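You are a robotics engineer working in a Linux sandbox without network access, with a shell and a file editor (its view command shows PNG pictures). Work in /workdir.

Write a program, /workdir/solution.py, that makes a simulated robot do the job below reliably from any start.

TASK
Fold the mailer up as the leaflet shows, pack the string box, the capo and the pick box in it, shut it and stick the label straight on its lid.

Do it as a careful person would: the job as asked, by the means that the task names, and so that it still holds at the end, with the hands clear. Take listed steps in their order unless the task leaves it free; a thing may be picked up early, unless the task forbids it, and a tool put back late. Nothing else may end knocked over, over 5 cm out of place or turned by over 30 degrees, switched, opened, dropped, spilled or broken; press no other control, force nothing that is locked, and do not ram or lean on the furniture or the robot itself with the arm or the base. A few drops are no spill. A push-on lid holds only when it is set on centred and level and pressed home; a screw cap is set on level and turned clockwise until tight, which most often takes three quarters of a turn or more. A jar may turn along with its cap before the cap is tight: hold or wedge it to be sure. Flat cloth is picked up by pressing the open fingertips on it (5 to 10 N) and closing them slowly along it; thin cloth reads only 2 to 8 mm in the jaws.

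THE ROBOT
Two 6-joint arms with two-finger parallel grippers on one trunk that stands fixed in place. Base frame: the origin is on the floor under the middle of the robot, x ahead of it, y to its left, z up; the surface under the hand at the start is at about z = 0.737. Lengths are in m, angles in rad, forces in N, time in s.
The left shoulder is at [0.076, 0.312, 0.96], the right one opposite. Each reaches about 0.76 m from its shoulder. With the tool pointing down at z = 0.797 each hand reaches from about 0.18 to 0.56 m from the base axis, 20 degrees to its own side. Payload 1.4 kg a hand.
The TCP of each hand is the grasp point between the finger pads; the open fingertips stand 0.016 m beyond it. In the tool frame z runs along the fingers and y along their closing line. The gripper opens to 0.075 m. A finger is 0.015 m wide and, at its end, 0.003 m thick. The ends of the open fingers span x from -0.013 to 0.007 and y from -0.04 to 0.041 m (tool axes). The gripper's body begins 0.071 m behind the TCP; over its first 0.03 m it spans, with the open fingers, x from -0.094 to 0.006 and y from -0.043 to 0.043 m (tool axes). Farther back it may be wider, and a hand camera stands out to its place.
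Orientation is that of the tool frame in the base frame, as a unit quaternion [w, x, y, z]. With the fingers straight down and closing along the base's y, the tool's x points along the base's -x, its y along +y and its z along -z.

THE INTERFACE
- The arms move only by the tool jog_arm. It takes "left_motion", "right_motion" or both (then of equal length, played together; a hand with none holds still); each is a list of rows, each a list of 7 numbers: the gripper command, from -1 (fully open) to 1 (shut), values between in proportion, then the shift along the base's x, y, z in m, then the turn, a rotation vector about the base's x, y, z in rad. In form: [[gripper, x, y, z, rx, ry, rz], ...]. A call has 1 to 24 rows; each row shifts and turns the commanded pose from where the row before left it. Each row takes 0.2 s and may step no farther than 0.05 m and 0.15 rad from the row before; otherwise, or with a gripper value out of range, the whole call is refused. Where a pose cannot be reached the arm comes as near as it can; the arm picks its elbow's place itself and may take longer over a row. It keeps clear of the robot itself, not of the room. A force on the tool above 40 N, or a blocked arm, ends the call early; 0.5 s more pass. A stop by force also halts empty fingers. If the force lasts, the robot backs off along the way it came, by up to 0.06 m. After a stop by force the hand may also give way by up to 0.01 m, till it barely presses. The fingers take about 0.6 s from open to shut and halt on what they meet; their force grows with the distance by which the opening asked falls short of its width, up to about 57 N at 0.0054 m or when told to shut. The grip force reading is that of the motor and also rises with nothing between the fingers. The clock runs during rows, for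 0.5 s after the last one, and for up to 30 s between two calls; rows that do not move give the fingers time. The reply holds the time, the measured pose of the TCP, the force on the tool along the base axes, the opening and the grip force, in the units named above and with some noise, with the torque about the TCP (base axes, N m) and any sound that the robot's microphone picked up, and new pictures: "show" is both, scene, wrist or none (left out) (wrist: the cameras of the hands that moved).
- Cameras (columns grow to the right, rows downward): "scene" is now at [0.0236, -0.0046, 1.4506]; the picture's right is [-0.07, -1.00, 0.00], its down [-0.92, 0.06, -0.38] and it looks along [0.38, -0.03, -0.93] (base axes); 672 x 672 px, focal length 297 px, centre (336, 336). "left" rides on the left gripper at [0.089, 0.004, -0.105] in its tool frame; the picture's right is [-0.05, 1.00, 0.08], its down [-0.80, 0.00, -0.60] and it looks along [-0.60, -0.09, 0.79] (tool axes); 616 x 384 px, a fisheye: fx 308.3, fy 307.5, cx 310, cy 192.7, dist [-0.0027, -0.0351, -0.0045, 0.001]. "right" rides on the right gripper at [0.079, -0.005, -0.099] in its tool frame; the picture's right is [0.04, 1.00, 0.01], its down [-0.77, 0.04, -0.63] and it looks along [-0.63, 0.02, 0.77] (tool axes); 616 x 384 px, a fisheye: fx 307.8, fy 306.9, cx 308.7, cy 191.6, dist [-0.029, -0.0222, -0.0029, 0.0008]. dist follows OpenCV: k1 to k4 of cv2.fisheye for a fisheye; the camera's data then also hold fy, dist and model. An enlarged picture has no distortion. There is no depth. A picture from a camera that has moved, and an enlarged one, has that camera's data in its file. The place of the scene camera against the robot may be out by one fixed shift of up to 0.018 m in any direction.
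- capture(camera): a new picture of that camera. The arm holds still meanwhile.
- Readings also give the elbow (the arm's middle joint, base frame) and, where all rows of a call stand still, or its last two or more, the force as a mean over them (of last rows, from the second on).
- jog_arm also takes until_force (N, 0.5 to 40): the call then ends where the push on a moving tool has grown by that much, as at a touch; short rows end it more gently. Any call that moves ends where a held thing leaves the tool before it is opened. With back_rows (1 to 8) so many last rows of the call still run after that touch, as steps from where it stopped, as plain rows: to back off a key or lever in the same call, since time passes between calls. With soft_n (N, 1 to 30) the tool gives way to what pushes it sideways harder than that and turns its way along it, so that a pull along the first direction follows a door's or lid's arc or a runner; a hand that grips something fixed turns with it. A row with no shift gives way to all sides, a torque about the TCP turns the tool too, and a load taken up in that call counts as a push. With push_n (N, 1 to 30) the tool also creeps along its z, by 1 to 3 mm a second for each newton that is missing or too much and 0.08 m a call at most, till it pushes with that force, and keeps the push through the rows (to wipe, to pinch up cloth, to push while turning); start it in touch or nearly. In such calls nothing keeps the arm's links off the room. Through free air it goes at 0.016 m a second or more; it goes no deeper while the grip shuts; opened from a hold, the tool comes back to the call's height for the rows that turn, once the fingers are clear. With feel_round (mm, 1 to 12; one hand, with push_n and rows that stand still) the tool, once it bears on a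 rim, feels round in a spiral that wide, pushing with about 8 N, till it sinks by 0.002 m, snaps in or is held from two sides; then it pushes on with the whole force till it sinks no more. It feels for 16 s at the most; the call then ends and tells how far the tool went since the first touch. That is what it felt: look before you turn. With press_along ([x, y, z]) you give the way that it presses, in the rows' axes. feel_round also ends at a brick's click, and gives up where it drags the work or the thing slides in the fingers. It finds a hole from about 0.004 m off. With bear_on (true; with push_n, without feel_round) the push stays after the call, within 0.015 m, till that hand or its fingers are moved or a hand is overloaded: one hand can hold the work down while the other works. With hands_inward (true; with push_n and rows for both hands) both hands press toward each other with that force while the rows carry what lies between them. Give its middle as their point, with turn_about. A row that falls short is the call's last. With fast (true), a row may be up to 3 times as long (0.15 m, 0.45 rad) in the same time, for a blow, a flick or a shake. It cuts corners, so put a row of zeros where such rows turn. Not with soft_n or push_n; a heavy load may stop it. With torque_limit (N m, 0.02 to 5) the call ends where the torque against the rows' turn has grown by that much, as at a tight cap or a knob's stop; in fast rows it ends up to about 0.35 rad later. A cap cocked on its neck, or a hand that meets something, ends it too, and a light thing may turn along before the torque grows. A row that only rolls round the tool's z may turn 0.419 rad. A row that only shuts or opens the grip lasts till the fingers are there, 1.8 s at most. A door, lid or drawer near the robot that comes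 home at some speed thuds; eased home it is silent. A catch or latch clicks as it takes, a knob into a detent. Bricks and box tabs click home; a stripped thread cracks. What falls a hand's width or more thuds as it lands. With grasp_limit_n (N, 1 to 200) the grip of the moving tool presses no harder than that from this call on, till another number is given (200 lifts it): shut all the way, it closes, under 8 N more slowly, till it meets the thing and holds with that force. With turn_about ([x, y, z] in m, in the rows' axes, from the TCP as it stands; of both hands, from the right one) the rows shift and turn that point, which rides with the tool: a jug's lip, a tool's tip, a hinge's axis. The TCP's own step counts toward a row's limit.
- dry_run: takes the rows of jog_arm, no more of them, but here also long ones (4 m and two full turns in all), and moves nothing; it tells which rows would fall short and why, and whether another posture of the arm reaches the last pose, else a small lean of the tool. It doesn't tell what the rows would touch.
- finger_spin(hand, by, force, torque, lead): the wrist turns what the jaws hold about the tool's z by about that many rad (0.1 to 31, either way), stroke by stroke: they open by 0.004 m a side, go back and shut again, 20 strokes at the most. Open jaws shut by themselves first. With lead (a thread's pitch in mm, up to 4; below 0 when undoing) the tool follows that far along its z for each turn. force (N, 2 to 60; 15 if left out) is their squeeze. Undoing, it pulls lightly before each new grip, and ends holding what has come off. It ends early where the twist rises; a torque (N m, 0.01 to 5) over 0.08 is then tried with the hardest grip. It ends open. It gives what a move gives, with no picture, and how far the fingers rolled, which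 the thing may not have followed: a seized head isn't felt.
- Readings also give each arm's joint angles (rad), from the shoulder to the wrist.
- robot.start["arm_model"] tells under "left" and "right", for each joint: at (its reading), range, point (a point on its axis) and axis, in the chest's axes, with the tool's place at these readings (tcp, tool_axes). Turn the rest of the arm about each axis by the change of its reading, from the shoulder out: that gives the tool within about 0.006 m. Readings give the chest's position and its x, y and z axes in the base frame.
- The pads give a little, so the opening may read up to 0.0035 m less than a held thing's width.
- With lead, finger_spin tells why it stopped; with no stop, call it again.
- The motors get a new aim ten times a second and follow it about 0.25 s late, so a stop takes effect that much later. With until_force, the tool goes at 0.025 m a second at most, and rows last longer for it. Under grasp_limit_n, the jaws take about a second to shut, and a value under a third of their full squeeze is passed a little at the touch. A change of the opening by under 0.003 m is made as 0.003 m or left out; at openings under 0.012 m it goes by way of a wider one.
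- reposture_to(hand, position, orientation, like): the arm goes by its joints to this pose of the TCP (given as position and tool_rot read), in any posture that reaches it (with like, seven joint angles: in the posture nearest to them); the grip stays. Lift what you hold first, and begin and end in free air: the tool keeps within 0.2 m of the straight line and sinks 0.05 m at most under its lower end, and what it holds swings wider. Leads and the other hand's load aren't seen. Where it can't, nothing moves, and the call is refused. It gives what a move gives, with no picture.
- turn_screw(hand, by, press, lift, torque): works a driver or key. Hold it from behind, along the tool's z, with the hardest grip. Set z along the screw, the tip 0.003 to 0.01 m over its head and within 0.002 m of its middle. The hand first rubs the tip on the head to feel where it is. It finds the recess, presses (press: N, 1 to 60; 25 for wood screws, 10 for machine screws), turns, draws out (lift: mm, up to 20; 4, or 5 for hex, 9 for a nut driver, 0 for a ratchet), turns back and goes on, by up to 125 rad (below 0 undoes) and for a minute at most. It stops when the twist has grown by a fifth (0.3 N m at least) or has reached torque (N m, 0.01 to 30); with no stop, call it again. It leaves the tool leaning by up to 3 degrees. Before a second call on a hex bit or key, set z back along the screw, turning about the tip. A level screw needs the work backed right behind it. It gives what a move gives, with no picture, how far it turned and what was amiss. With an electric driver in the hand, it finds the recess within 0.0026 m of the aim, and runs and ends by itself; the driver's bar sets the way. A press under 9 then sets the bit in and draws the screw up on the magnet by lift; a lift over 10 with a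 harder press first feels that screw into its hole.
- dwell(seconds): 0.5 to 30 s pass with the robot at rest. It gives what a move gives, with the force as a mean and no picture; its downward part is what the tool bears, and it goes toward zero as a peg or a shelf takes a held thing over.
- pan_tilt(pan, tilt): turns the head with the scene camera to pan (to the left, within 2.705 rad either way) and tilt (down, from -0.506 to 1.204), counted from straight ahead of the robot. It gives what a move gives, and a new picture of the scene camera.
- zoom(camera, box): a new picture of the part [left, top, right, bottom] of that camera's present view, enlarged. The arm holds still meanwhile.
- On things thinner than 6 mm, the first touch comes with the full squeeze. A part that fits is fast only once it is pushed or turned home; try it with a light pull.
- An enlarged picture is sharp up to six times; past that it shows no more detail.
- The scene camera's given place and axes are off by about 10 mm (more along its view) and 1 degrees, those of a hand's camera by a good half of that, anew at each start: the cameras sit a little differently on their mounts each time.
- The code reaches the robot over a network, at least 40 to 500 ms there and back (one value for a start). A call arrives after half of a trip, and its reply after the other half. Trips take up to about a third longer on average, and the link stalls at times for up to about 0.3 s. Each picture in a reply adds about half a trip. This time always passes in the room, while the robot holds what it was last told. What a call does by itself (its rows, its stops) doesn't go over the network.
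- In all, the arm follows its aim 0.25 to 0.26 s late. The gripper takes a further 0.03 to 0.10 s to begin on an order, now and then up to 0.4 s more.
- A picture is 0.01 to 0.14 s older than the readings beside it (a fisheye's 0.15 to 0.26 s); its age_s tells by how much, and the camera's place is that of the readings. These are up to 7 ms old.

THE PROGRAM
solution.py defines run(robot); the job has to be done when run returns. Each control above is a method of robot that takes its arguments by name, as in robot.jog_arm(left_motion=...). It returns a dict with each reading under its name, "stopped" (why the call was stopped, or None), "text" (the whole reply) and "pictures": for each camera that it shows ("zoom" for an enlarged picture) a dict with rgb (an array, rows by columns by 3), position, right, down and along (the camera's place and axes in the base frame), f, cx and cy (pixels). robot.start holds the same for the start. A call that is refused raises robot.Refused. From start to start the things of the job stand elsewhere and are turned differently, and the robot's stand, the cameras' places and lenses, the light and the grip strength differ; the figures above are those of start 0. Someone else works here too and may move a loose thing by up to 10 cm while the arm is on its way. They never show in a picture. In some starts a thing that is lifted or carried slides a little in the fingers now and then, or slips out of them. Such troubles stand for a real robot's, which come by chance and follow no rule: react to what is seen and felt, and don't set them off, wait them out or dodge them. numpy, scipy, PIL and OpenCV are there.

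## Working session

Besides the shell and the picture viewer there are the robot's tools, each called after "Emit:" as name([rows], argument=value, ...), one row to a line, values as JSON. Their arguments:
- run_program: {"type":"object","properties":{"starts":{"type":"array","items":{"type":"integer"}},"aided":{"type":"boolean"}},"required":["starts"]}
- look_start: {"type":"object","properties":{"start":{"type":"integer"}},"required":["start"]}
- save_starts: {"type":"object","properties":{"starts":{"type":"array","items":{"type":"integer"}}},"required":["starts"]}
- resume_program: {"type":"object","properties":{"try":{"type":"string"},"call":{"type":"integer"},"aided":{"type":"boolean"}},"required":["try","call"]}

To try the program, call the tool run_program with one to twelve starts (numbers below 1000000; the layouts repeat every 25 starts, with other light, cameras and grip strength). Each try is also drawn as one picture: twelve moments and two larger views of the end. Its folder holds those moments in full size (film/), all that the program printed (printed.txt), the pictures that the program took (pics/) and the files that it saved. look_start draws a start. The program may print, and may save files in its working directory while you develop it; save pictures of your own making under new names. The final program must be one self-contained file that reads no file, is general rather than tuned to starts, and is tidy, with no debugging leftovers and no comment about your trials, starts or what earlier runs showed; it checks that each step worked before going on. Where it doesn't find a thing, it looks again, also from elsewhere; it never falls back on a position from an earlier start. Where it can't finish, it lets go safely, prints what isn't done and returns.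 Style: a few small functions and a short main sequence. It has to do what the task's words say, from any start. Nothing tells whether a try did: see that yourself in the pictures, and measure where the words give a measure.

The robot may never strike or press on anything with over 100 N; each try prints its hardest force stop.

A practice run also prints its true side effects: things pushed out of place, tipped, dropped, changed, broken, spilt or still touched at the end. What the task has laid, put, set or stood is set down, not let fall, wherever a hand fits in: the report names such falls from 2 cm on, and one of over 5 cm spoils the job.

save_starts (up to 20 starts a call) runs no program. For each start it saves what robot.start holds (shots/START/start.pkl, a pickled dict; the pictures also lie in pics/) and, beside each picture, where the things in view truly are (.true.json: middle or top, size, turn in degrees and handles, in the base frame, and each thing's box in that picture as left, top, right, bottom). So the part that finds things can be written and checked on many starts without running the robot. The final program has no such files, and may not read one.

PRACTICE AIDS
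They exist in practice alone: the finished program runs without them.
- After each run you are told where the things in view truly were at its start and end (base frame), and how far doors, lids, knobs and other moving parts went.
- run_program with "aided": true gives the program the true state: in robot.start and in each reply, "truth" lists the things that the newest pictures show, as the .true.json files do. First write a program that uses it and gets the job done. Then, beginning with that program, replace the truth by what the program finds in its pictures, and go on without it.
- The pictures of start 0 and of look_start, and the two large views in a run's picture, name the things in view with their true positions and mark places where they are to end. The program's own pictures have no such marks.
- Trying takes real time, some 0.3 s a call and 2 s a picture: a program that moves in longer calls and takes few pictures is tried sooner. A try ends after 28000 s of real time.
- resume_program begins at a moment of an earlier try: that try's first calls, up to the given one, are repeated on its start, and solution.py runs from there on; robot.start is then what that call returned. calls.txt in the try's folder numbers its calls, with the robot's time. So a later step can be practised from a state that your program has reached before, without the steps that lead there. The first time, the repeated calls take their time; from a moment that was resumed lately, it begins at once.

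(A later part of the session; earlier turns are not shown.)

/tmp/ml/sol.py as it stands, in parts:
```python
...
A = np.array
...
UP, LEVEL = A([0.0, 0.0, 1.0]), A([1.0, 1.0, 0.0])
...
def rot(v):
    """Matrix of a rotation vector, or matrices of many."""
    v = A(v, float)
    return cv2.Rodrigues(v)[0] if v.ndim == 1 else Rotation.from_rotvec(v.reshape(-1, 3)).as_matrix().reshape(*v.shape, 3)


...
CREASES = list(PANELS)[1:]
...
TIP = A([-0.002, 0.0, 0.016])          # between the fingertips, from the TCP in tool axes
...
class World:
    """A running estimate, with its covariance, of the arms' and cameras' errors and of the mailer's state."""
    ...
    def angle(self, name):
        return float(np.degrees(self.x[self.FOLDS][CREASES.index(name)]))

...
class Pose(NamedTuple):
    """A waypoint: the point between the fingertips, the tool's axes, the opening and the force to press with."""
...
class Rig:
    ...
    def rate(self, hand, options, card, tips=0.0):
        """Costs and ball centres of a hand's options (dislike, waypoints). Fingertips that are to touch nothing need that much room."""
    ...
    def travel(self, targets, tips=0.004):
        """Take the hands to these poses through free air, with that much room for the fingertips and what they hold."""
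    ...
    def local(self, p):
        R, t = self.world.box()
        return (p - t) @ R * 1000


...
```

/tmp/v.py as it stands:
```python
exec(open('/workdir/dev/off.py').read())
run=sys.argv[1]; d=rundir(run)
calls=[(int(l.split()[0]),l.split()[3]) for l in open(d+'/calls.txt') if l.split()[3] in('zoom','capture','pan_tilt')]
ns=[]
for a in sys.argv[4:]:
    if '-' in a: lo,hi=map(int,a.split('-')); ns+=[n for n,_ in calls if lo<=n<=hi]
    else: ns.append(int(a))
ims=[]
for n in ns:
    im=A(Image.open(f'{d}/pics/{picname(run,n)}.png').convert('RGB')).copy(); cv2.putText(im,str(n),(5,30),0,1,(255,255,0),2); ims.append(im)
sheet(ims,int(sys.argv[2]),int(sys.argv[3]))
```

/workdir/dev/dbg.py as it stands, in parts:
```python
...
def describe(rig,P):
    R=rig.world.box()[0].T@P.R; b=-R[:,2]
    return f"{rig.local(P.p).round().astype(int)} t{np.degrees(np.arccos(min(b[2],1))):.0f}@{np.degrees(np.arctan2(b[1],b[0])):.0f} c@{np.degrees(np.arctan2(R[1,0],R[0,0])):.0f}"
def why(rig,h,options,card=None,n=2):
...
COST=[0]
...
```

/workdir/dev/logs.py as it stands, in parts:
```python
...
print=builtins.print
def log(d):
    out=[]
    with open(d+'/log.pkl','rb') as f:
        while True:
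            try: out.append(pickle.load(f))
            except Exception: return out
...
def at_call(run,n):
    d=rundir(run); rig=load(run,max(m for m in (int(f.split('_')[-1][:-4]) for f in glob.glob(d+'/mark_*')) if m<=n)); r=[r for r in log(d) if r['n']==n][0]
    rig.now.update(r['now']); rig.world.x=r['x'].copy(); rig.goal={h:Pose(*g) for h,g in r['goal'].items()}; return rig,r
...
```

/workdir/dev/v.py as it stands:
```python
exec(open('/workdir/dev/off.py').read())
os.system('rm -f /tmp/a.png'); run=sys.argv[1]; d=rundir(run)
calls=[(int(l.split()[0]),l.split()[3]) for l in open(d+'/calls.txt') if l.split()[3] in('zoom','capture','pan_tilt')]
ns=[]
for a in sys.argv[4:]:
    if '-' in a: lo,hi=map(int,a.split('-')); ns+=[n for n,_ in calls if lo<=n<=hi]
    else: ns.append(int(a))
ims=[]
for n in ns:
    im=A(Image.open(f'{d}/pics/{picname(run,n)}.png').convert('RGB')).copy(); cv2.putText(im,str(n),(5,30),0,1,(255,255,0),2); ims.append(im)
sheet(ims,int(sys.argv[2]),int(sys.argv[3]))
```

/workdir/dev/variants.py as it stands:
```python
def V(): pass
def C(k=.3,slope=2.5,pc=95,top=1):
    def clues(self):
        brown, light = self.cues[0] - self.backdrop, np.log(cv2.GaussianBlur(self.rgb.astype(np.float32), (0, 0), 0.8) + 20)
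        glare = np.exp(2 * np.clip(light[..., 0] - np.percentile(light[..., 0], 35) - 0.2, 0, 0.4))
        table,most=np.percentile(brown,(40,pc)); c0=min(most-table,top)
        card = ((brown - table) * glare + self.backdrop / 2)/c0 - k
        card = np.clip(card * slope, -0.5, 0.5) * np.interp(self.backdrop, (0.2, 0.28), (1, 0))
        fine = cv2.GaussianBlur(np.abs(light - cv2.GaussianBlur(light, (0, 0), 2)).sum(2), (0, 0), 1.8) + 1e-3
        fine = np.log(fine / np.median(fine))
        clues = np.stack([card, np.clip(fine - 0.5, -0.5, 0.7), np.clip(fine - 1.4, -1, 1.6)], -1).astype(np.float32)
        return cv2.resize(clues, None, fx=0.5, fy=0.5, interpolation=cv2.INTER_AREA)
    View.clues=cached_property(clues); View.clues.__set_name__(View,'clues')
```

```bash
cd /workdir && ls runs/120_start71/pics | awk -F_ '$1>=100' | tail -90 | grep png | tr '\n' ' ' | cut -c1-100; sed -n '/^ *7[0-9][0-9]/p' runs/120_start71/calls.txt | grep -E "zoom|capture" | awk '{print $1}' | tr '\n' ' '; python3 dev/v.py 120_start71 4 450 703 718-726 740-751 754 775-777 788 799-806
```

```text
738_zoom.png 739_zoom.png 740_zoom.png 741_zoom.png 742_zoom.png 745_left.png 753_zoom.png 760_zoom.
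702 703 705 707 710 720 726 727 728 729 732 740 750 751 752 754 758 759 760 762 773 776 780 782 783 785 786 787 789 792 Traceback (most recent call last):
  File "/workdir/dev/v.py", line 10, in <module>
    im=A(Image.open(f'{d}/pics/{picname(run,n)}.png').convert('RGB')).copy(); cv2.putText(im,str(n),(5,30),0,1,(255,255,0),2); ims.append(im)
                                ~~~~~~~^^^^^^^
  File "<string>", line 40, in picname
ValueError: 788 is not in list
```

View /tmp/a.png

```text
The path /tmp/a.png does not exist. Please provide a valid path.
```

```bash
cd /workdir && python3 dev/v.py 120_start71 4 450 703 720 726 740 750 751 754 773 776 792 800-803 804-807; sed -n '/^752/,/^815/p' runs/120_start71/trace.txt | cut -c1-200
```

```text
752 - packing 2 t=1326
752   here inf -> goal (0.45 0.02 -82) dislike 0
752   MOVE to (0.450 0.020 -82) crowd [3.4 0.2 0.  0.  0. ]
752   best 19 l[-12 -61  87] t15@0 c@-180
754   no room
754    why l 0 cost inf d0.0 slack 850@0/5 table 17@3/3 robot -24@4/26 card 1@0/23 | [-54   4  12] t36@-80 c@-95
754    why l 2 cost inf d0.8 slack 820@0/5 table 17@3/3 robot -32@4/26 card 4@3/12 | [-54  -4  12] t36@-80 c@-95
754 packing: it is not seen where it was
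756    done F1/1 (0.339 0.047 -67) err [1 0 1] lid=12
758   look (0.339 0.047 -67) err [1 0 1] topL=93~84
760 - packing 2 t=1345
760   here inf -> goal (0.45 0.02 -82) dislike 0
760   MOVE to (0.450 0.020 -82) crowd [3.4 0.2 0.  0.  0. ]
760   best 19 l[-12 -61  87] t15@-0 c@-180
768    done F2/1 (0.450 0.020 -82) err [1 1 0] 
773    see scene 0.57 n 359 [-0.  0.  0.] err [0 1 0]
773   look (0.449 0.021 -82) err [0 1 0] 
773   plan 3 3s l[-54   4  92] t36@-80 c@-95
773   pick pick box l off 0 gap 61 [-312  237   11] t36@-147 c@-162
776 packing: it is not seen where it was
778    done F4/1 (0.449 0.021 -82) err [0 1 0] 
780    see scene 0.54 n 362 [0. 0. 0.] err [0 1 0]
780    see scene 0.55 n 359 [0. 0. 0.] err [0 1 0]
782    see scene 0.58 n 364 [-0.7  0.  -0.4] err [0 1 0]
783    see scene 0.53 n 363 [0. 0. 0.] err [0 1 0]
783    see scene 0.55 n 363 [0. 0. 0.] err [0 1 0]
785    see scene 0.53 n 365 [0. 0. 0.] err [-1  1  1]
785    see scene 0.54 n 363 [0. 0. 0.] err [-1  1  1]
786    see scene 0.56 n 362 [0.4 0.4 0.1] err [0 1 0]
786   look (0.449 0.021 -82) err [0 1 0] 
789 - packing 2 t=1415
789   plan 3 0s l[-54   4  92] t36@-80 c@-95
789   pick pick box l off 0 gap 61 [-312  237   11] t36@-147 c@-162
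802 packing: it is not seen where it was
804    done F11/1 (0.449 0.021 -82) err [-70   4  16] innerL=85 topL=95 wingL=-8
806    see scene 0.21 n 310 [0. 0. 0.] err [-10   3   4]
806    see scene 0.61 n 297 [0. 0. 0.] err [-10   3   4]
808    see scene 0.46 n 368 [0. 0. 0.] err [1 2 3]
808    see scene 0.47 n 368 [0. 0. 0.] err [1 2 3]
809    see scene 0.48 n 364 [0. 0. 0.] err [1 1 1]
809    see scene 0.48 n 364 [0. 0. 0.] err [1 1 1]
811    see scene 0.33 n 378 [0. 0. 0.] err [2 5 4]
811    see scene 0.47 n 370 [0. 0. 0.] err [2 5 4]
812    see scene 0.48 n 364 [0. 0. 0.] err [1 1 1]
812    see scene 0.49 n 363 [0. 0. 0.] err [1 1 1]
814    see scene 0.47 n 372 [0. 0. 0.] err [1 3 4]
814    see scene 0.47 n 370 [0. 0. 0.] err [1 3 4]
815    see scene 0.47 n 364 [0. 0. 0.] err [1 0 1]
```

View /tmp/a.png

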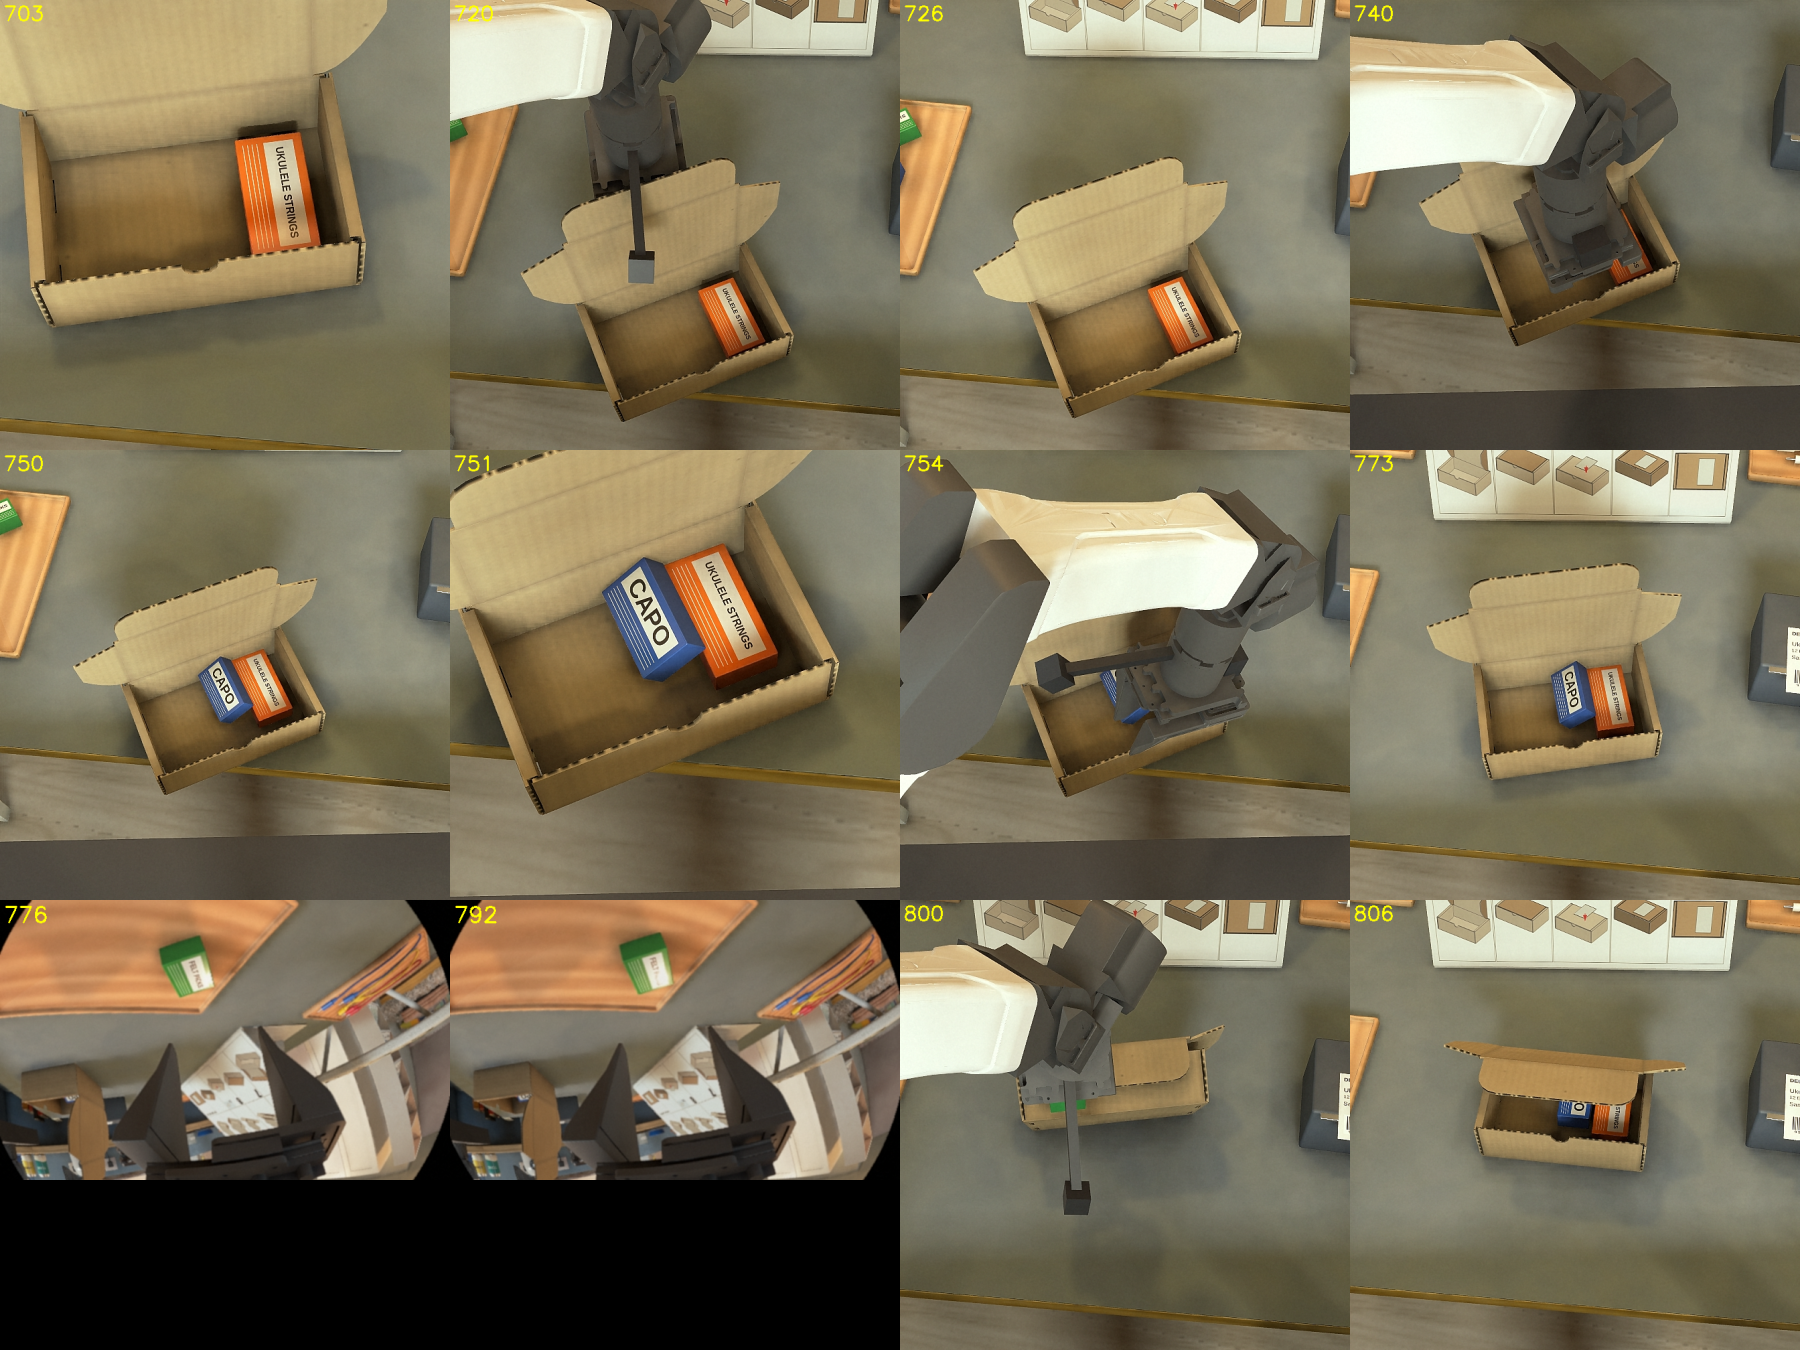

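```bash
cd /workdir && cat dev/lg.py | head -30; python3 dev/lg.py 120_start71 708 722 l lid tuck | cut -c1-200;  python3 dev/lg.py 120_start71 790 802 l lid tuck | cut -c1-200; ls runs/120_start71 | grep -v "ov_\|st_" | head -30
```

```text
# lg.py RUN a b hands(l/r/lr) [crease ...]: per call readings
exec(open('/workdir/dev/off.py').read())
d=rundir(sys.argv[1]); a,b=int(sys.argv[2]),int(sys.argv[3]); hs=[h for h in HANDS if h[0] in sys.argv[4]]; f=open(d+'/log.pkl','rb'); last=None
I=lambda v:'%d %d %d'%tuple(np.round(v))
while 1:
    try: r=pickle.load(f)
    except EOFError: break
    if not a<=r['n']<=b: continue
    x=r['x'][World.BOX]; R=rot(UP*x[5]); t=x[:3]; now=r['now']; s=''
    if r['control'] in('jog_arm',):
        for h in hs:
            p=r['pose'][h][0]; g=r['goal'][h]
            s+=f" {h[0]}[{I((p-t)@R*1000)}] e[{I((g[0]-p)@R*1000)}] F[{I(A(now[h+'_wrist_force'])@R)}] g{now[h+'_finger_gap']*1000:.0f}"
    T=now.get('truth') or []; T=T['things'] if isinstance(T,dict) else T
    an={SHORT[k['name'][7:]]:k['now'] for k in T if k['name'].startswith('mailer') and 'now' in k}; m=[k for k in T if k['name']=='mailer']
    s2=' '.join(f'{k}={an[k]:.0f}' for k in sys.argv[5:] if k in an)
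    if m: s2+=' box[%s %.0f t%.0f]'%(I((A(m[0]['centre'])-t)@R*1000),(m[0]['yaw']-np.degrees(x[5])+180)%360-180,m[0]['tilt'])
    if s2==last: s2=''
    elif s2: last=s2
    if s or s2: builtins.print(r['n'],r['by'][-1].split(':')[0][:10] if s else '  ',s,s2,(now.get('stopped') or '')[:50])
708 travel  l[-291 179 93] e[5 1 -7] F[-1 -3 -1] g66 lid=-1 tuck=-1 box[-1 0 2 -0 t0] 
711 pick_up  l[-291 181 41] e[2 1 -8] F[0 1 0] g66 lid=-1 box[-1 0 2 -0 t0] 
712 settle  l[-289 181 32] e[1 1 1] F[0 -2 0] g66  
713 settle  l[-289 184 33] e[0 -2 0] F[0 -4 0] g66  
714 settle  l[-289 182 30] e[0 0 3] F[0 1 1] g66  
715 settle  l[-289 180 30] e[0 2 3] F[0 1 0] g66  
716 pick_up  l[-289 183 17] e[0 -1 -6] F[0 2 -1] g66  
717 pick_up  l[-289 182 14] e[1 0 -3] F[-1 -2 -1] g39  
718 pick_up  l[-290 180 94] e[2 2 2] F[0 -2 0] g39 lid=-1 tuck=-1 box[-1 0 2 -0 t0] 
719 travel  l[-7 5 98] e[5 -1 -8] F[0 0 2] g39 lid=2 tuck=-0 box[12 -94 2 14 t0] 
721 travel  l[-292 184 101] e[3 -2 -5] F[0 -2 0] g39 lid=1 tuck=-0 box[12 -94 2 14 t0] 
722 put_one_in  l[-292 181 88] e[4 1 -2] F[0 -1 0] g65  
790 travel  l[-314 231 92] e[2 6 -6] F[0 -1 0] g61  box[1 0 2 -0 t0] 
793 pick_up  l[-316 234 42] e[3 3 -9] F[-1 0 1] g61  
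794 settle  l[-314 236 31] e[1 0 2] F[0 -3 0] g61  
795 settle  l[-313 237 33] e[1 -1 0] F[1 -2 2] g61  
796 pick_up  l[-313 239 14] e[1 -2 -3] F[0 -1 0] g61  
797 pick_up  l[-312 239 14] e[0 -3 -3] F[0 -1 0] g37  
798 pick_up  l[-310 238 96] e[-3 -2 0] F[1 -3 0] g37  
799 travel  l[-45 24 134] e[-9 -20 -42] F[-1 -4 10] g36 lid=83 tuck=75 box[6 39 54 -2 t59] 
801 travel  l[-314 235 99] e[2 1 -3] F[0 2 0] g36  box[14 69 2 -16 t0] 
802 put_one_in  l[-316 234 88] e[4 3 -2] F[0 -2 -1] g62  
calls.txt
data.pkl
film
film.png
log.pkl
mark_0.pkl
mark_116.pkl
mark_160.pkl
mark_204.pkl
mark_254.pkl
mark_255.pkl
mark_269.pkl
mark_282.pkl
mark_350.pkl
mark_356.pkl
mark_372.pkl
mark_387.pkl
mark_405.pkl
mark_450.pkl
mark_479.pkl
mark_511.pkl
mark_538.pkl
mark_567.pkl
mark_601.pkl
mark_645.pkl
mark_680.pkl
mark_685.pkl
mark_707.pkl
mark_71.pkl
mark_72.pkl
```

```bash
cd /workdir && cat dev/logs.py; cat > /tmp/q9.py <<'E'
exec(open('/workdir/dev/logs.py').read())
d='120_start71'
L={r['n']:r for r in log(d)}
for n in (719,799):
    r=L[n]; print(r.keys()) if n==719 else 0
    x=r['x'][World.BOX]; R=rot(UP*x[5]); t=x[:3]
    p,Rt=L[n-1]['pose'][LEFT]
    rows=r['args']['left_motion'] if 'args' in r else r['arguments']['left_motion']
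    tcp=p-Rt@TIP
    for row in rows:
        tcp=tcp+row[1:4]; Rt=rot(A(row[4:]))@Rt
        print(n,np.round((tcp+Rt@TIP-t)@R*1000), 'cam',np.round((tcp+Rt@[0.091,0,-0.114]-t)@R*1000))
    print(r['now']['text'][:600])
E
python3 /tmp/q9.py 2>&1 | cut -c1-400
```

```text
exec(open('/workdir/dev/off.py').read())
print=builtins.print
def log(d):
    out=[]
    with open(d+'/log.pkl','rb') as f:
        while True:
            try: out.append(pickle.load(f))
            except Exception: return out
def ang(r):
    T=r['now'].get('truth') or []; T=T['things'] if isinstance(T,dict) else T
    return {SHORT[k['name'][7:]]:k['now'] for k in T if k['name'].startswith('mailer') and 'now' in k}
def at_call(run,n):
    d=rundir(run); rig=load(run,max(m for m in (int(f.split('_')[-1][:-4]) for f in glob.glob(d+'/mark_*')) if m<=n)); r=[r for r in log(d) if r['n']==n][0]
    rig.now.update(r['now']); rig.world.x=r['x'].copy(); rig.goal={h:Pose(*g) for h,g in r['goal'].items()}; return rig,r
def nearest(rig,h):
    p,R=_pose(rig,h); out=[]
    for name,(Q,t) in rig.world.panels().items():
        X=(PANEL_POINTS[name]@Q.T+t-p)@R
        d=[np.linalg.norm(np.maximum(np.maximum(b.min(0)-X,X-b.max(0)),0),axis=1).min() for b in hand_blocks(rig.gap(h))]
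        if min(d)<.012: out.append('%s %.0f/b%d'%(name,min(d)*1000,np.argmin(d)))
    c=rig.arms[h].balls(rig.arms[h].inverse(p,R)[None],A([rig.gap(h)]))[0]
    for name,b in rig.obstacles.items():
        D=b.distance(c)-RADII
        if D.min()<.02: out.append('%s %.0f/%d'%(name,D.min()*1000,D.argmin()))
    return describe(rig,Pose(p,R))+' '+' '.join(out)
Traceback (most recent call last):
  File "/tmp/q9.py", line 3, in <module>
    L={r['n']:r for r in log(d)}
                         ~~~^^^
  File "<string>", line 5, in log
FileNotFoundError: [Errno 2] No such file or directory: '120_start71/log.pkl'
```

```bash
cd /workdir && sed -i "s#d='120_start71'#d='runs/120_start71'#" /tmp/q9.py; python3 /tmp/q9.py 2>&1 | cut -c1-400; cat dev/dbg.py | sed -n 1,110p | cut -c1-240
```

```text
dict_keys(['n', 'control', 'by', 'now', 'goal', 'trim', 'pose', 'x'])
Traceback (most recent call last):
  File "/tmp/q9.py", line 8, in <module>
    rows=r['args']['left_motion'] if 'args' in r else r['arguments']['left_motion']
                                                      ~^^^^^^^^^^^^^
KeyError: 'arguments'
# ---- development helpers
import pickle,base64,zlib,time,builtins,traceback,io
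np.set_printoptions(suppress=True,precision=1,linewidth=170)
RIG=[None]
def MOCK(rig=None): return type((rig or RIG[0]).robot).__name__=='Mock'
def print(*a,**k):
    r=RIG[0]; a=(getattr(r,'n',0),)+a
    if r is None or MOCK(r): builtins.print(*a,**k)
    else:
        with open('trace.txt','a') as f: builtins.print(*a,file=f,**k)
def wrap(owner,name):
    def deco(f):
        old=getattr(owner,name) if owner else globals()[name]
        def new(*a,**k): return f(old,*a,**k)
        if owner: setattr(owner,name,new)
        else: globals()[name]=new
    return deco
TRUTH={}
@wrap(Rig,'call')
def _(old,self,control,**k):
    RIG[0]=self; self.now.pop('truth',None); r=old(self,control,**k); self.n=getattr(self,'n',0)+1
    if 1:
        t=r.get('truth') or []; TRUTH.update({x['name']:dict(x,n=self.n) for x in (t['things'] if isinstance(t,dict) else t)})
    if control in('jog_arm','dwell'):
        extra=[l for l in r['text'].split('\n') if l and not l.startswith(('t:','left_','right_','chest','head','truth','left joints','right joints','pictures','stops so far'))]
        if r['stopped'] or extra: print('  !',(r['stopped'] or '')[:90],[e[:100] for e in extra if 'stopped' not in e[:12].lower()])
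    return r
class PK(pickle.Pickler):
    def persistent_id(s,o):
        if isinstance(o,(Pose,Block)): return (type(o).__name__,tuple(o))
        if isinstance(o,(Arm,World)): return (type(o).__name__,{k:v for k,v in vars(o).items() if k!='prior'})
        if isinstance(o,View): return ('View',{k:v for k,v in dict(vars(o),rgb=o.rgb.shape,hands=None,marks=None,backdrop=(np.clip(o.backdrop,0,1)*100).round().astype(np.uint8)).items() if k not in('cues','clues')})
class UP_(pickle.Unpickler):
    def persistent_load(s,i):
        c=globals()[i[0]]
        if isinstance(i[1],tuple): return c(*i[1])
        o=c.__new__(c); vars(o).update(i[1])
        if c is View: o.rgb=np.zeros(o.rgb,np.uint8); o.backdrop=getattr(o,'backdrop',o.rgb[...,0]).astype(np.float32)/100
        return o
def mark(rig,name=None):
    if MOCK(rig) and name is None: return
    d={k:v for k,v in vars(rig).items() if k!='robot'}; d['now']={k:v for k,v in rig.now.items() if k not in('pictures','truth')}; d['TRUTH']=TRUTH
    with open(f'mark_{name or rig.n}.pkl','wb') as f: PK(f).dump(d)
def restore(robot):
    d=min((UP_(io.BytesIO(zlib.decompress(base64.b64decode(s)))).load() for s in STATE),key=lambda d:abs(d['now']['t']-robot.start['t'])+100*sum(np.abs(A(d['now'][h+'_joint angles'])-robot.start[h+'_joint angles']).sum() for h in HANDS)); T
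    for a in d['arms'].values(): a.straight=.2403; a.range[1:3,0]=-.6,.44
    if type(robot).__name__=="Mock": robot.resume(d)
    rig=RIG[0]=Rig.__new__(Rig); rig.robot=robot; vars(rig).update(d); rig.now.update(robot.start); rig.world.arms=rig.arms; rig.world.locked={k:rig.world.angle(k)+(k in('front','back') and isinstance(rig.world.locked,list)) for k in rig.wo
    if MOCK(rig) and 'rundir' not in globals(): mock_vision(rig)
    return rig
SHORT={'front wall':'front','back wall':'back','lid':'lid','tuck flap':'tuck'}
for s_,k_ in(('right','R'),('left','L')):
    for a_,b_ in(('front ear','fear'),('back ear','bear'),('outer wall','outer'),('wall top','top'),('inner wall','inner'),('lid wing','wing')): SHORT[s_+' '+a_]=b_+k_
def angles(): return {SHORT[n[7:]]:t['now'] for n,t in TRUTH.items() if n.startswith('mailer') and 'now' in t and t.get('n',0)>=RIG[0].n-1}
LAST={}
def box_error(rig):
    m=TRUTH.get('mailer')
    if not m: return ''
    e=rig.world.place()-[*m['centre'][:2],rad(m['yaw'])]; e=A([e[0]*1000,e[1]*1000,(np.degrees(e[2])+180)%360-180])
    return 'err %s'%e.round().astype(int)+(' TILT %s'%m['tilt'] if m['tilt']>1 else '')
def tell(rig,tag='',est=True):
    a=angles(); ch={k:v for k,v in sorted(a.items()) if abs(v-LAST.get(k,0))>1.5 or est and abs(v-rig.world.angle(k))>6}; LAST.update(ch); p=rig.world.place()
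    print(' ',tag,'(%.3f %.3f %.0f)'%(p[0],p[1],np.degrees(p[2])),box_error(rig),' '.join(f'{k}={v:.0f}'+(f'~{rig.world.angle(k):.0f}' if est and abs(v-rig.world.angle(k))>2 else '') for k,v in ch.items()))
def overlay(rig,view,name):
    im=view.rgb.copy(); uv,good=view.marks
    for q,g in zip(uv,good): cv2.circle(im,(int(round(q[0])),int(round(q[1]))),1,(0,255,0) if g else (255,0,0),-1)
    cv2.imwrite(f'ov_{rig.n:03d}_{name}.jpg',im[...,::-1])
def peek(rig,u=0,v=20,w=30,half=.2,tag='peek'):
    if not MOCK(rig): rig.close_view(rig.at(u,v,w),half); tell(rig,tag,False)
def show(rig,h,tag=''):
    R=rig.world.box()[0]
    print(tag,h[0],'at',rig.local(rig.pose(h)[0]).round().astype(int),'e',((rig.goal[h].p-rig.pose(h)[0])@R*1000).round().astype(int),'F',(A(rig.now[h+'_wrist_force'])@R).round().astype(int),'trim',(rig.trim[h]@R*1000).round().astype(int),'
def describe(rig,P):
    R=rig.world.box()[0].T@P.R; b=-R[:,2]
    return f"{rig.local(P.p).round().astype(int)} t{np.degrees(np.arccos(min(b[2],1))):.0f}@{np.degrees(np.arctan2(b[1],b[0])):.0f} c@{np.degrees(np.arctan2(R[1,0],R[0,0])):.0f}"
def why(rig,h,options,card=None,n=2):
    card=rig.world.card() if card is None else card
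    cost,balls=rig.rate(h,options,card,False); arm=rig.arms[h]
    sl=[arm.slack(arm.inverse(A([p.p for p in o[1]]),A([p.R for p in o[1]]))).min() for o in options]
    for i in np.lexsort((-A(sl),cost))[:n]:
        way=options[i][1]; q=arm.inverse(A([p.p for p in way]),A([p.R for p in way])); S=np.minimum(q-arm.range[:,0],arm.range[:,1]-q); c=balls[i,:,0]
        def at(M): k=np.unravel_index(M.argmin(),M.shape); return '%.0f@%d/%d'%(M.min()*1000,*k)
        s='table '+at((c[...,2]-RADII-rig.at(0,0)[2])+(np.arange(len(RADII))<2))
        for name,b in rig.obstacles.items():
            D=b.distance(c)-RADII
            if D.min()<.02: s+=f' {name} '+at(D)
        print('   why',h[0],i,'cost %.1f d%.1f'%(cost[i],options[i][0]),'slack',at(S),s,'card',at(cKDTree(card).query(c)[0]-RADII+(np.arange(len(RADII))<2)),'|',describe(rig,way[len(way)//2]))
COST=[0]
@wrap(Rig,'weigh')
def _(old,self,plans,tips=0.0,least=np.inf):
    r=old(self,plans,tips,least)
    if least==np.inf: COST[:]=r[0],plans
    return r
def explain(rig,plans,ways):
    for h,(o,c) in plans.items(): why(rig,h,[x for x in o if x[1] is ways[h]] if ways else o,c)
@wrap(Rig,'best')
def _(old,self,plans,tips=0.0):
    try: w=old(self,plans,tips)
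    except Trouble: print('  no plan','travel' if tips else ''); explain(self,plans,None); raise
    if not tips or COST[0]>25: print('  best %.0f'%COST[0],'travel' if tips else ' | '.join(h[0]+describe(self,w[h][0]) for h in w))
    if COST[0]>25: explain(self,plans,w)
    return w
@wrap(None,'make_room')
def _(old,rig,plans,wish):
    t=time.process_time(); last=[]
    def plan():
        p=plans(); last.append((rig.world.place().copy(),p)); return p
    try: w=old(rig,plan,wish)
    except Trouble: print('  no room'); explain(rig,plans(),None); raise
    plans=[p for pl,p in last if np.allclose(pl,rig.world.place())][-1]; now={h:([(0,w[h])],plans[h][1]) for h in plans}
```

```bash
cd /workdir && grep -E "^ *719" runs/120_start71/calls.txt | cut -c1-300; cat > /tmp/q9.py <<'E'
exec(open('/workdir/dev/logs.py').read())
d='120_start71'
L={r['n']:r for r in log('runs/'+d)}
for n,tips in ((719,.035),(799,.0275)):
    rig,r=at_call(d,n-1)
    target=Pose(*L[n]['goal'][LEFT])
    moves=[]
    rig.move=lambda ways,**k: moves.append(ways)
    rig.travel({LEFT:target},tips)
    for P in moves[0][LEFT]: print(n,describe(rig,P))
    print(L[n]['now']['t']-L[n-1]['now']['t'])
E
python3 /tmp/q9.py 2>&1 | cut -c1-400
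```

```text
719 1270.5 s jog_arm
719 [-289  194  159] t18@-37 c@-14
719 [-249  192  221] t24@-57 c@-19
719 [-191  177  220] t24@-67 c@-31
719 [-138  154  217] t25@-76 c@-43
719 [-89 124 213] t25@-85 c@-55
719 [-46  88 208] t26@-94 c@-67
719 [-10  48 202] t27@-103 c@-79
719 [  7  14 143] t21@-102 c@-89
719 [-2  4 90] t15@-89 c@-90
4.2999999999999545
799 [-313  251  210] t42@-136 c@-170
799 [-274  229  316] t47@-125 c@-169
799 [-219  202  305] t45@-121 c@-153
799 [-169  168  295] t43@-115 c@-139
799 [-124  129  286] t43@-110 c@-124
799 [-86  87 278] t45@-104 c@-109
799 [-56  45 270] t49@-100 c@-92
799 [-41  16 178] t43@-91 c@-88
799 [-54   4  92] t36@-80 c@-95
5.0
```

```bash
cd /workdir && sed -n 1,94p src/d_*.py; grep -n -A4 "def short" src/*.py; sed -n 1,84p src/b_*.py
```

```text
# ---------------------------------------------------------------- what the pictures tell

def hand_blocks(gap):
    """Corners of the convex blocks that make up a hand, from the point between the fingertips (m)."""
    def block(*slices):
        return A([(x, y, z) for z, xs, ys in slices for x in xs for y in ys]) / 1000
    g = gap * 500
    return [block((0, (-6, 7), (s * g, s * (g + 2.5))), (-20, (-21, 7), (s * g, s * (g + 6))),
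                  (-72, (-80, 7), (s * g, s * (g + 26))), (-87, (-90, 7), (s * g, s * (g + 26)))) for s in (1, -1)] + [
        block((-85, (-93, 9), (-max(45, g + 28), max(45, g + 28))), (-112, (-93, 9), (-45, 45))),
        block((-112, (-75, -9), (-33, 33)), (-215, (-75, -9), (-33, 33))),
        block((-140, (-12, -10), (-7, 7)), (-152, (-12, -10), (-7, 7)), (-120, (85, 87), (-7, 7)), (-135, (95, 97), (-7, 7))),
        block((-108, (70, 112), (-22, 22)), (-152, (70, 112), (-22, 22)))]


HAND_CORNERS, CORNER_SPREAD = (np.concatenate(hand_blocks(gap))[np.r_[8:16, 24:64]] for gap in (0, 0.075))
CORNER_SPREAD = (CORNER_SPREAD - HAND_CORNERS) / 0.075
WIDE = 16, 10, 6, 4, 2.5, 2         # how far an edge is sought in each round of a fit, in pixels


class Outline(NamedTuple):
    """Edge samples in a picture: number, pixel, outward normal, offset from the card's middle plane, and whether a cut face shows."""
    k: np.ndarray
    uv: np.ndarray
    n: np.ndarray
    lift: np.ndarray
    cut: np.ndarray


class World:
    """A running estimate, with its covariance, of the arms' and cameras' errors and of the mailer's state."""

    OFFSET = {"left": slice(0, 6), "right": slice(6, 12)}           # joint offsets
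    PLAY = {"left": slice(12, 18), "right": slice(18, 24)}          # the joints' play in the newest picture
    MOUNT = {"left": slice(24, 30), "right": slice(30, 36), "scene": slice(36, 42)}
    BOX = slice(42, 48)                                             # x, y, z, two tilts, yaw
    PLACE = [42, 43, 47]                                            # x, y, yaw
    STAND = {"left": slice(48, 54), "right": slice(54, 60)}         # shift and turn of a whole arm
    FOLDS = slice(60, 60 + len(CREASES))
    SLIDES = np.eye(FOLDS.stop)[PLACE] * [[0.001], [0.001], [0.005]]        # the mailer's least moves on the table
    HOME = {"left": A([0.4, 0.28, 0.8]), "right": A([0.4, -0.28, 0.8])}     # where the readings are truest

    def __init__(self, arms):
        self.arms, self.locked = arms, {}       # the angles of the creases that are known to stay as they are
        joints, mount, stand = rad([0.5, 0.5, 0.5, 2, 2, 2.2]), [0.004, 0.004, 0.008] + [0.007] * 3, [0.0025] * 3 + [0.005, 0.005, 0]
        spread = np.r_[joints, joints, np.zeros(12), mount, mount, 0.012, 0.012, 0.018, [0.015] * 3, np.zeros(6), stand, stand, np.zeros(len(CREASES))]
        self.x, ties = np.zeros(len(spread)), np.eye(len(spread))
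        for hand, arm in arms.items():
            q = arm.inverse(self.HOME[hand], DOWN)
            p, _, points, axes = arm.forward(q)
            lever = np.cross(axes, points - p).T
            ties[self.STAND[hand], self.OFFSET[hand]][:3] = lever
            self.x[self.STAND[hand]] = [*(lever @ arm.sag(q)), -0.0035 * SIDE[hand], -0.011, 0]
        self.P = ties * (spread ** 2 + 1e-12) @ ties.T

    def reset(self, index, value, spread):
        self.x[index] = value
        self.P[index, :] = self.P[:, index] = 0
        k = np.arange(len(self.x))[index]
        self.P[k, k] = np.square(spread) + 1e-12

    def loosen(self, shift=0.004, turn=2.0):
        """Allow for the mailer having slid on the table."""
        self.P[self.PLACE, self.PLACE] += A([shift, shift, rad(turn)]) ** 2

    def expect(self, **degrees):
        self.x = self.x + self.bending(**{name: angle - self.angle(name) for name, angle in degrees.items()})

    def fix(self, **degrees):
        self.expect(**degrees)
        self.locked.update(degrees)

    def angle(self, name):
        return float(np.degrees(self.x[self.FOLDS][CREASES.index(name)]))

    def box(self, x=None):
        b = (self.x if x is None else x)[self.BOX]
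        return rot([0, 0, b[5]]) @ rot([b[3], b[4], 0]), b[:3].copy()

    def place(self):
        return self.x[self.PLACE]

    def panels(self, x=None):
        return fold((self.x if x is None else x)[self.FOLDS], *self.box(x))

    def card(self, without=(), stages=6, **degrees):
        """Points all over the mailer with these crease angles, and at some stages on the way there."""
        now = self.x[self.FOLDS]
        later = [rad(degrees[name]) if name in degrees else angle for name, angle in zip(CREASES, now)]
        return np.concatenate([PANEL_POINTS[name] @ R.T + t for angles in np.linspace(later, now, stages if degrees else 1)
                               for name, (R, t) in fold(angles, *self.box()).items() if name not in without])

    def true_pose(self, hand, q, p, R, x=None, bend=None):
        """Where something that rides on a hand truly is, given where the readings put it."""
src/a_geo.py:36:def short(value, wanted, scale):
src/a_geo.py-37-    """A cost for falling short of what is wanted."""
src/a_geo.py-38-    return (np.maximum(wanted - value, 0) / scale) ** 2
src/a_geo.py-39-
src/a_geo.py-40-
# ---------------------------------------------------------------- the mailer's cut pattern
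# Mailer frame: origin under the middle of its floor, u to the right, v toward the lid, in mm.

CARD = 2.8


def mirrored(half):
    return half + [(-u, v) for u, v in half[::-1]]


def cut_pattern():
    """For each panel: its parent, a point of the crease between them, the crease's axis, its outline."""
    panels = {
        "floor": (None, (0, 0), (1, 0), mirrored([(98.4, -61.4), (98.4, 61.4)])),
        "front": ("floor", (0, -61.4), (-1, 0),
                  mirrored([(0, -106.5), (7, -109.4), (10.5, -116.4), (95, -116.4), (95, -61.4)])),
        "back": ("floor", (0, 61.4), (1, 0), mirrored([(95, 61.4), (95, 116.5)])),
        "lid": ("back", (0, 116.5), (1, 0), mirrored([(87, 116.5), (87, 236)])),
        "tuck": ("lid", (0, 236), (1, 0), mirrored([(82.4, 236), (82.4, 262), (80, 273), (72, 281.3), (61, 284)])),
    }
    ear = [(95, 64), (149.5, 64), (152.2, 67), (152.2, 98.5), (128, 111.7), (95, 114.4)]
    wing = [(87, 118), (99, 122.5), (111.5, 133.5), (123.5, 151), (132.8, 170), (132.8, 212.8), (87, 228.6)]
    inner = [(213, 20), (216.2, 22), (216.2, 42.5), (213, 44.5), (213, 55.6), (160, 58.5)]
    for k, s in (("R", 1), ("L", -1)):
        for name, parent, u0, outline in (
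                ("fear", "front", 95, [(u, -v) for u, v in ear[::-1]]),
                ("bear", "back", 95, ear),
                ("outer", "floor", 98.4, [(98.4, -62), (153.4, -62), (153.4, 62), (98.4, 62)]),
                ("top", "outer" + k, 153.4, [(153.4, -58.7), (160, -58.5), (160, 58.5), (153.4, 58.7)]),
                ("inner", "top" + k, 160, [(u, -v) for u, v in inner[::-1]] + inner),
                ("wing", "lid", 87, wing)):
            panels[name + k] = (parent, (s * u0, 0), (0, -s), [(s * u, v) for u, v in outline][::s])
    return panels


PANELS = cut_pattern()
CREASES = list(PANELS)[1:]
SLOTS = [[(a * u, b * v) for u, v in ((89.6, 19), (89.6, 45), (94, 45), (94, 19))][::a * b]
         for a in (1, -1) for b in (1, -1)]


def flat(points):
    """Points of the pattern as they lie in the unfolded card's middle plane (m)."""
    return np.c_[A(points, float), np.full(len(points), CARD / 2)] / 1000


def fold(angles, R0=np.eye(3), t0=np.zeros(3)):
    """The rigid motion (R, t) of every panel for these crease angles."""
    out = {"floor": (R0, t0)}
    for name, angle in zip(CREASES, angles):
        parent, (u, v), (a, b), _ = PANELS[name]
        R, t = out[parent]
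        r, c = rot([a * angle, b * angle, 0]), A([u, v, CARD / 2]) / 1000
        out[name] = (R @ r, t + R @ (c - r @ c))
    return out


def edge_samples(step=4):
    """Points along the pattern's edges: panel number, place, direction, and whether it is a crease or a slit."""
    outlines = [A(p[3], np.float32) for p in PANELS.values()]
    rows = []
    for k, poly in enumerate(outlines + [A(s, np.float32) for s in SLOTS]):
        for a, b in zip(poly, np.roll(poly, -1, 0)):
            length = np.linalg.norm(b - a)
            if length < 7:
                continue
            d, n = (b - a) / length, max(1, int((length - 4) / step))
            for s in 2 + (length - 4) * (np.arange(n) + 0.5) / n:
                p, slot = a + d * s, k >= len(outlines)
                near = [not slot and any(cv2.pointPolygonTest(o, (float(p[0] + d[1] * w), float(p[1] - d[0] * w)), False) >= 0
                                         for o in outlines) for w in (0.3, 4)]
                rows.append((0 if slot else k, *p, *d, near[0], near[1] and not near[0]))
    rows = A(rows)
    return rows[:, 0].astype(int), flat(rows[:, 1:3]), np.c_[rows[:, 3:5], 0 * rows[:, 0]], rows[:, 5] > 0, rows[:, 6] > 0


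EDGE_PANEL, EDGE_POINT, EDGE_WAY, EDGE_CREASE, EDGE_SLIT = edge_samples()
PANEL_POINTS = {name: np.r_[EDGE_POINT[EDGE_PANEL == k][::2],
                            flat(panel[3] + [(u, v) for u in range(-210, 211, 10) for v in range(-110, 290, 10)
                                             if cv2.pointPolygonTest(A(panel[3], np.float32), (u, v), False) > 0])]
                for k, (name, panel) in enumerate(PANELS.items())}
SIDES = {name: np.concatenate([np.stack([flat(poly), flat(poly[1:] + poly[:1])], 1) for poly in SLOTS * (name == "floor") + [panel[3]]])
         for name, panel in PANELS.items()}
SIDE_BENT = {name: cKDTree(EDGE_POINT[EDGE_CREASE]).query(sides.mean(1))[0] < 0.003 for name, sides in SIDES.items()}
```

```bash
cd /workdir && cat > /tmp/q9.py <<'E'
exec(open('/workdir/dev/logs.py').read())
d='120_start71'
L={r['n']:r for r in log('runs/'+d)}
for n,tips in ((719,.035),):
    rig,r=at_call(d,n-1)
    target=Pose(*L[n]['goal'][LEFT])
    moves=[]
    rig.move=lambda ways,**k: moves.append(ways)
    rig.travel({LEFT:target},tips)
    print(COST[0]); o,card=COST[1][LEFT]
    print(rig.local(card).max(0),rig.local(card).min(0), {k:round(rig.world.angle(k)) for k in CREASES})
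    cost,balls=rig.rate(LEFT,o,card,tips); print(cost.round().reshape(6,9))
    for i in (27,36,45,47): why(rig,LEFT,[o[i]],card,1)
E
python3 /tmp/q9.py 2>&1 | cut -c1-400
```

```text
1.3204648996010884
[132.8 173.4 181.7] [-132.8  -62.     0.9] {'front': 91, 'back': 89, 'lid': -41, 'tuck': 0, 'fearR': 90, 'bearR': 90, 'outerR': 90, 'topR': 84, 'innerR': 96, 'wingR': 0, 'fearL': 90, 'bearL': 90, 'outerL': 89, 'topL': 84, 'innerL': 96, 'wingL': 0}
[[1780. 1780. 1780. 1684. 1684. 1684.  368.  368.  368.]
 [1470. 1003.  524. 1090.  521.  158.  123.   24.    7.]
 [  29.    4.    2.   11.    4.    3.    7.    4.    3.]
 [   1.    2.    3.    2.    3.    4.    3.    4.    5.]
 [   2.    3.    5.    2.    4.    6.    3.    5.    7.]
 [   2.    5.    8.    3.    6.    9.    4.    6.   10.]]
   why l 0 cost 1.0 d1.0 slack 224@3/2 table 101@26/3 card 66@13/3 | [-105  135  214] t25@-82 c@-51
   why l 0 cost 1.6 d1.6 slack 224@3/2 table 101@26/3 card 69@26/5 | [-106  131  286] t33@-89 c@-47
   why l 0 cost 2.4 d2.4 slack 224@3/2 table 101@26/3 card 69@26/5 | [-114  110  379] t44@-94 c@-42
   why l 0 cost 8.3 d7.7 slack 150@18/1 table 101@26/3 card 69@26/5 | [-176  -49  327] t37@-91 c@-45
```

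```bash
cd /workdir && cat var; cat dev/var.py 2>/dev/null | head -60; sed -n 1,80p dev/off.py | cut -c1-260
```

```text
#!/bin/sh
export OMP_NUM_THREADS=1 OPENBLAS_NUM_THREADS=1
for v in "$@"; do python3 dev/var.py "$v" 0 & python3 dev/var.py "$v" 1; wait; python3 dev/varshow.py "$v"; done
"""var.py VARIANT part: run find on all recorded looks"""
exec(open('/workdir/dev/off.py').read())
print=builtins.print
exec(open('/workdir/dev/variants.py').read())
name,part=sys.argv[1],int(sys.argv[2]); eval(name)
RUNS=os.environ.get('RUNS','').split() or [f'118_start{s}' for s in (0,1,2,3,5,7,12,13,16,20,22)]+[f'119_start{s}' for s in (4,6,8,10,11,14,15,17,18,19,21,23)]
out=[]; i=0
for run in RUNS:
    rig=load(run,0); w=rig.world
    for r in records(run):
        if r['searches'] is None: continue
        i+=1
        if i%2!=part: continue
        v=stage(rig,r); w.locked=dict(r['locked'])
        if 'lid' not in r['stage'] and 'label' not in r['stage']: w.locked.update(tuck=0,wingL=0,wingR=0)
        ok=w.find(v,*r['searches']); m=r['box']; e=w.place()-[*m['centre'][:2],rad(m['yaw'])]; e=A([e[0]*1000,e[1]*1000,(np.degrees(e[2])+180)%360-180])
        out.append((run,r['n'],v.share,e,{k:(a,w.angle(k)) for k,a in {'back':min(w.angle('back'),93),**r['angles']}.items() if k not in w.locked},[k for c in r['searches'] for k in c]))
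pickle.dump(out,open(f'/tmp/var_{name}_{part}.pkl','wb'))
"""offline: load src + dbg, restore a mark, load a picture as a View"""
import sys,glob,json,pickle,zlib,base64,os
sys.path.insert(0,'/workdir'); sys.path.insert(0,'/workdir/dev')
from PIL import Image
from m import rundir
from mock import Mock
exec(compile(''.join(open(f).read()+'\n' for f in sorted(glob.glob('/workdir/src/*.py')))+open('/workdir/dev/dbg.py').read(),'all','exec'))
def load(run,name):
    global STATE
    d=rundir(run) if run!='mock' else '/tmp/mock'
    STATE=[base64.b64encode(zlib.compress(open(f'{d}/mark_{name}.pkl','rb').read()))]; r=restore(Mock(int(d.split('start')[-1])%25 if run!='mock' else 13)); r.offline=1; return r
def picture(rig,run,pic):
    f=glob.glob(f'{rundir(run)}/pics/{pic}*.png')[0]; d=json.load(open(f[:-3]+'json')); d['rgb']=A(Image.open(f).convert('RGB'))
    n=f[:-4].split('_')[-1]; return View(d,'scene' if n=='zoom' else n,rig.now,rig.arms)
def mockrig(n):
    rig=RIG[0]=Rig(Mock(n)); rig.stage=''; mock_bearings(rig); return rig
def records(run):
    out=[]
    with open(rundir(run)+'/data.pkl','rb') as f:
        while True:
            try: out.append(dict(pickle.load(f),run=run))
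            except EOFError: return out
def stage(rig,r):
    rig.now.update(r['now']); rig.world.x,rig.world.P=r['x'].copy(),r['P'].copy(); rig.n=r['n']; v=rig.world.aim(picture(rig,r['run'],picname(r['run'],r['n'])))
    if v.name=='scene' and not os.environ.get('NOBD'):
        h=head_of(rig,r['run']); v.backdrop=sample(h.backdrop,(np.stack(np.meshgrid(*map(np.arange,v.rgb.shape[1::-1])),-1)-v.centre)/v.f*h.f+h.centre)
    return v
HEADS={}
def head_of(rig,run):
    if run in HEADS: return HEADS[run]
    d=rundir(run); m=sorted(int(f.split('_')[-1][:-4]) for f in glob.glob(d+'/mark_*'))[1]; keep=RIG[0],dict(TRUTH); r=load(run,m); RIG[0]=keep[0]; TRUTH.update(keep[1])
    if not r.head.backdrop.any():
        calls=[l.split() for l in open(d+'/calls.txt')][:m]; h=picture(r,run,picname(run,[int(c[0]) for c in calls if c[3]=='pan_tilt'][-1])); w=picture(r,run,picname(run,m))
        uv=(np.stack(np.meshgrid(*map(np.arange,h.rgb.shape[1::-1])),-1)-h.centre)/h.f*w.f+w.centre; ins=w.sees(uv,0)
        h.rgb=np.where(ins[...,None],cv2.remap(w.rgb,uv.astype(np.float32),None,cv2.INTER_LINEAR),h.rgb); r.view=lambda n:h; note_backdrop(r)
    HEADS[run]=r.head; return r.head
def picname(run,n):
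    d=rundir(run); calls=[int(l.split()[0]) for l in open(d+'/calls.txt') if l.split()[3] in('zoom','capture','pan_tilt')]
    pics=sorted((os.path.basename(f)[:-4] for f in glob.glob(d+'/pics/*.png') if '/000_' not in f),key=lambda s:int(s.split('_')[0]))
    return pics[calls.index(n)-len(calls)]
def sheet(ims,cols,w):
    ims=[cv2.resize(i,(w,i.shape[0]*w//i.shape[1]),interpolation=cv2.INTER_AREA) for i in ims]; h=max(i.shape[0] for i in ims)
    M=np.zeros((h*-(-len(ims)//cols),w*cols,3),np.uint8)
    for k,i in enumerate(ims): M[k//cols*h:k//cols*h+i.shape[0],k%cols*w:k%cols*w+w]=i if i.ndim==3 else i[...,None]
    Image.fromarray(M).save('/tmp/a.png')
```

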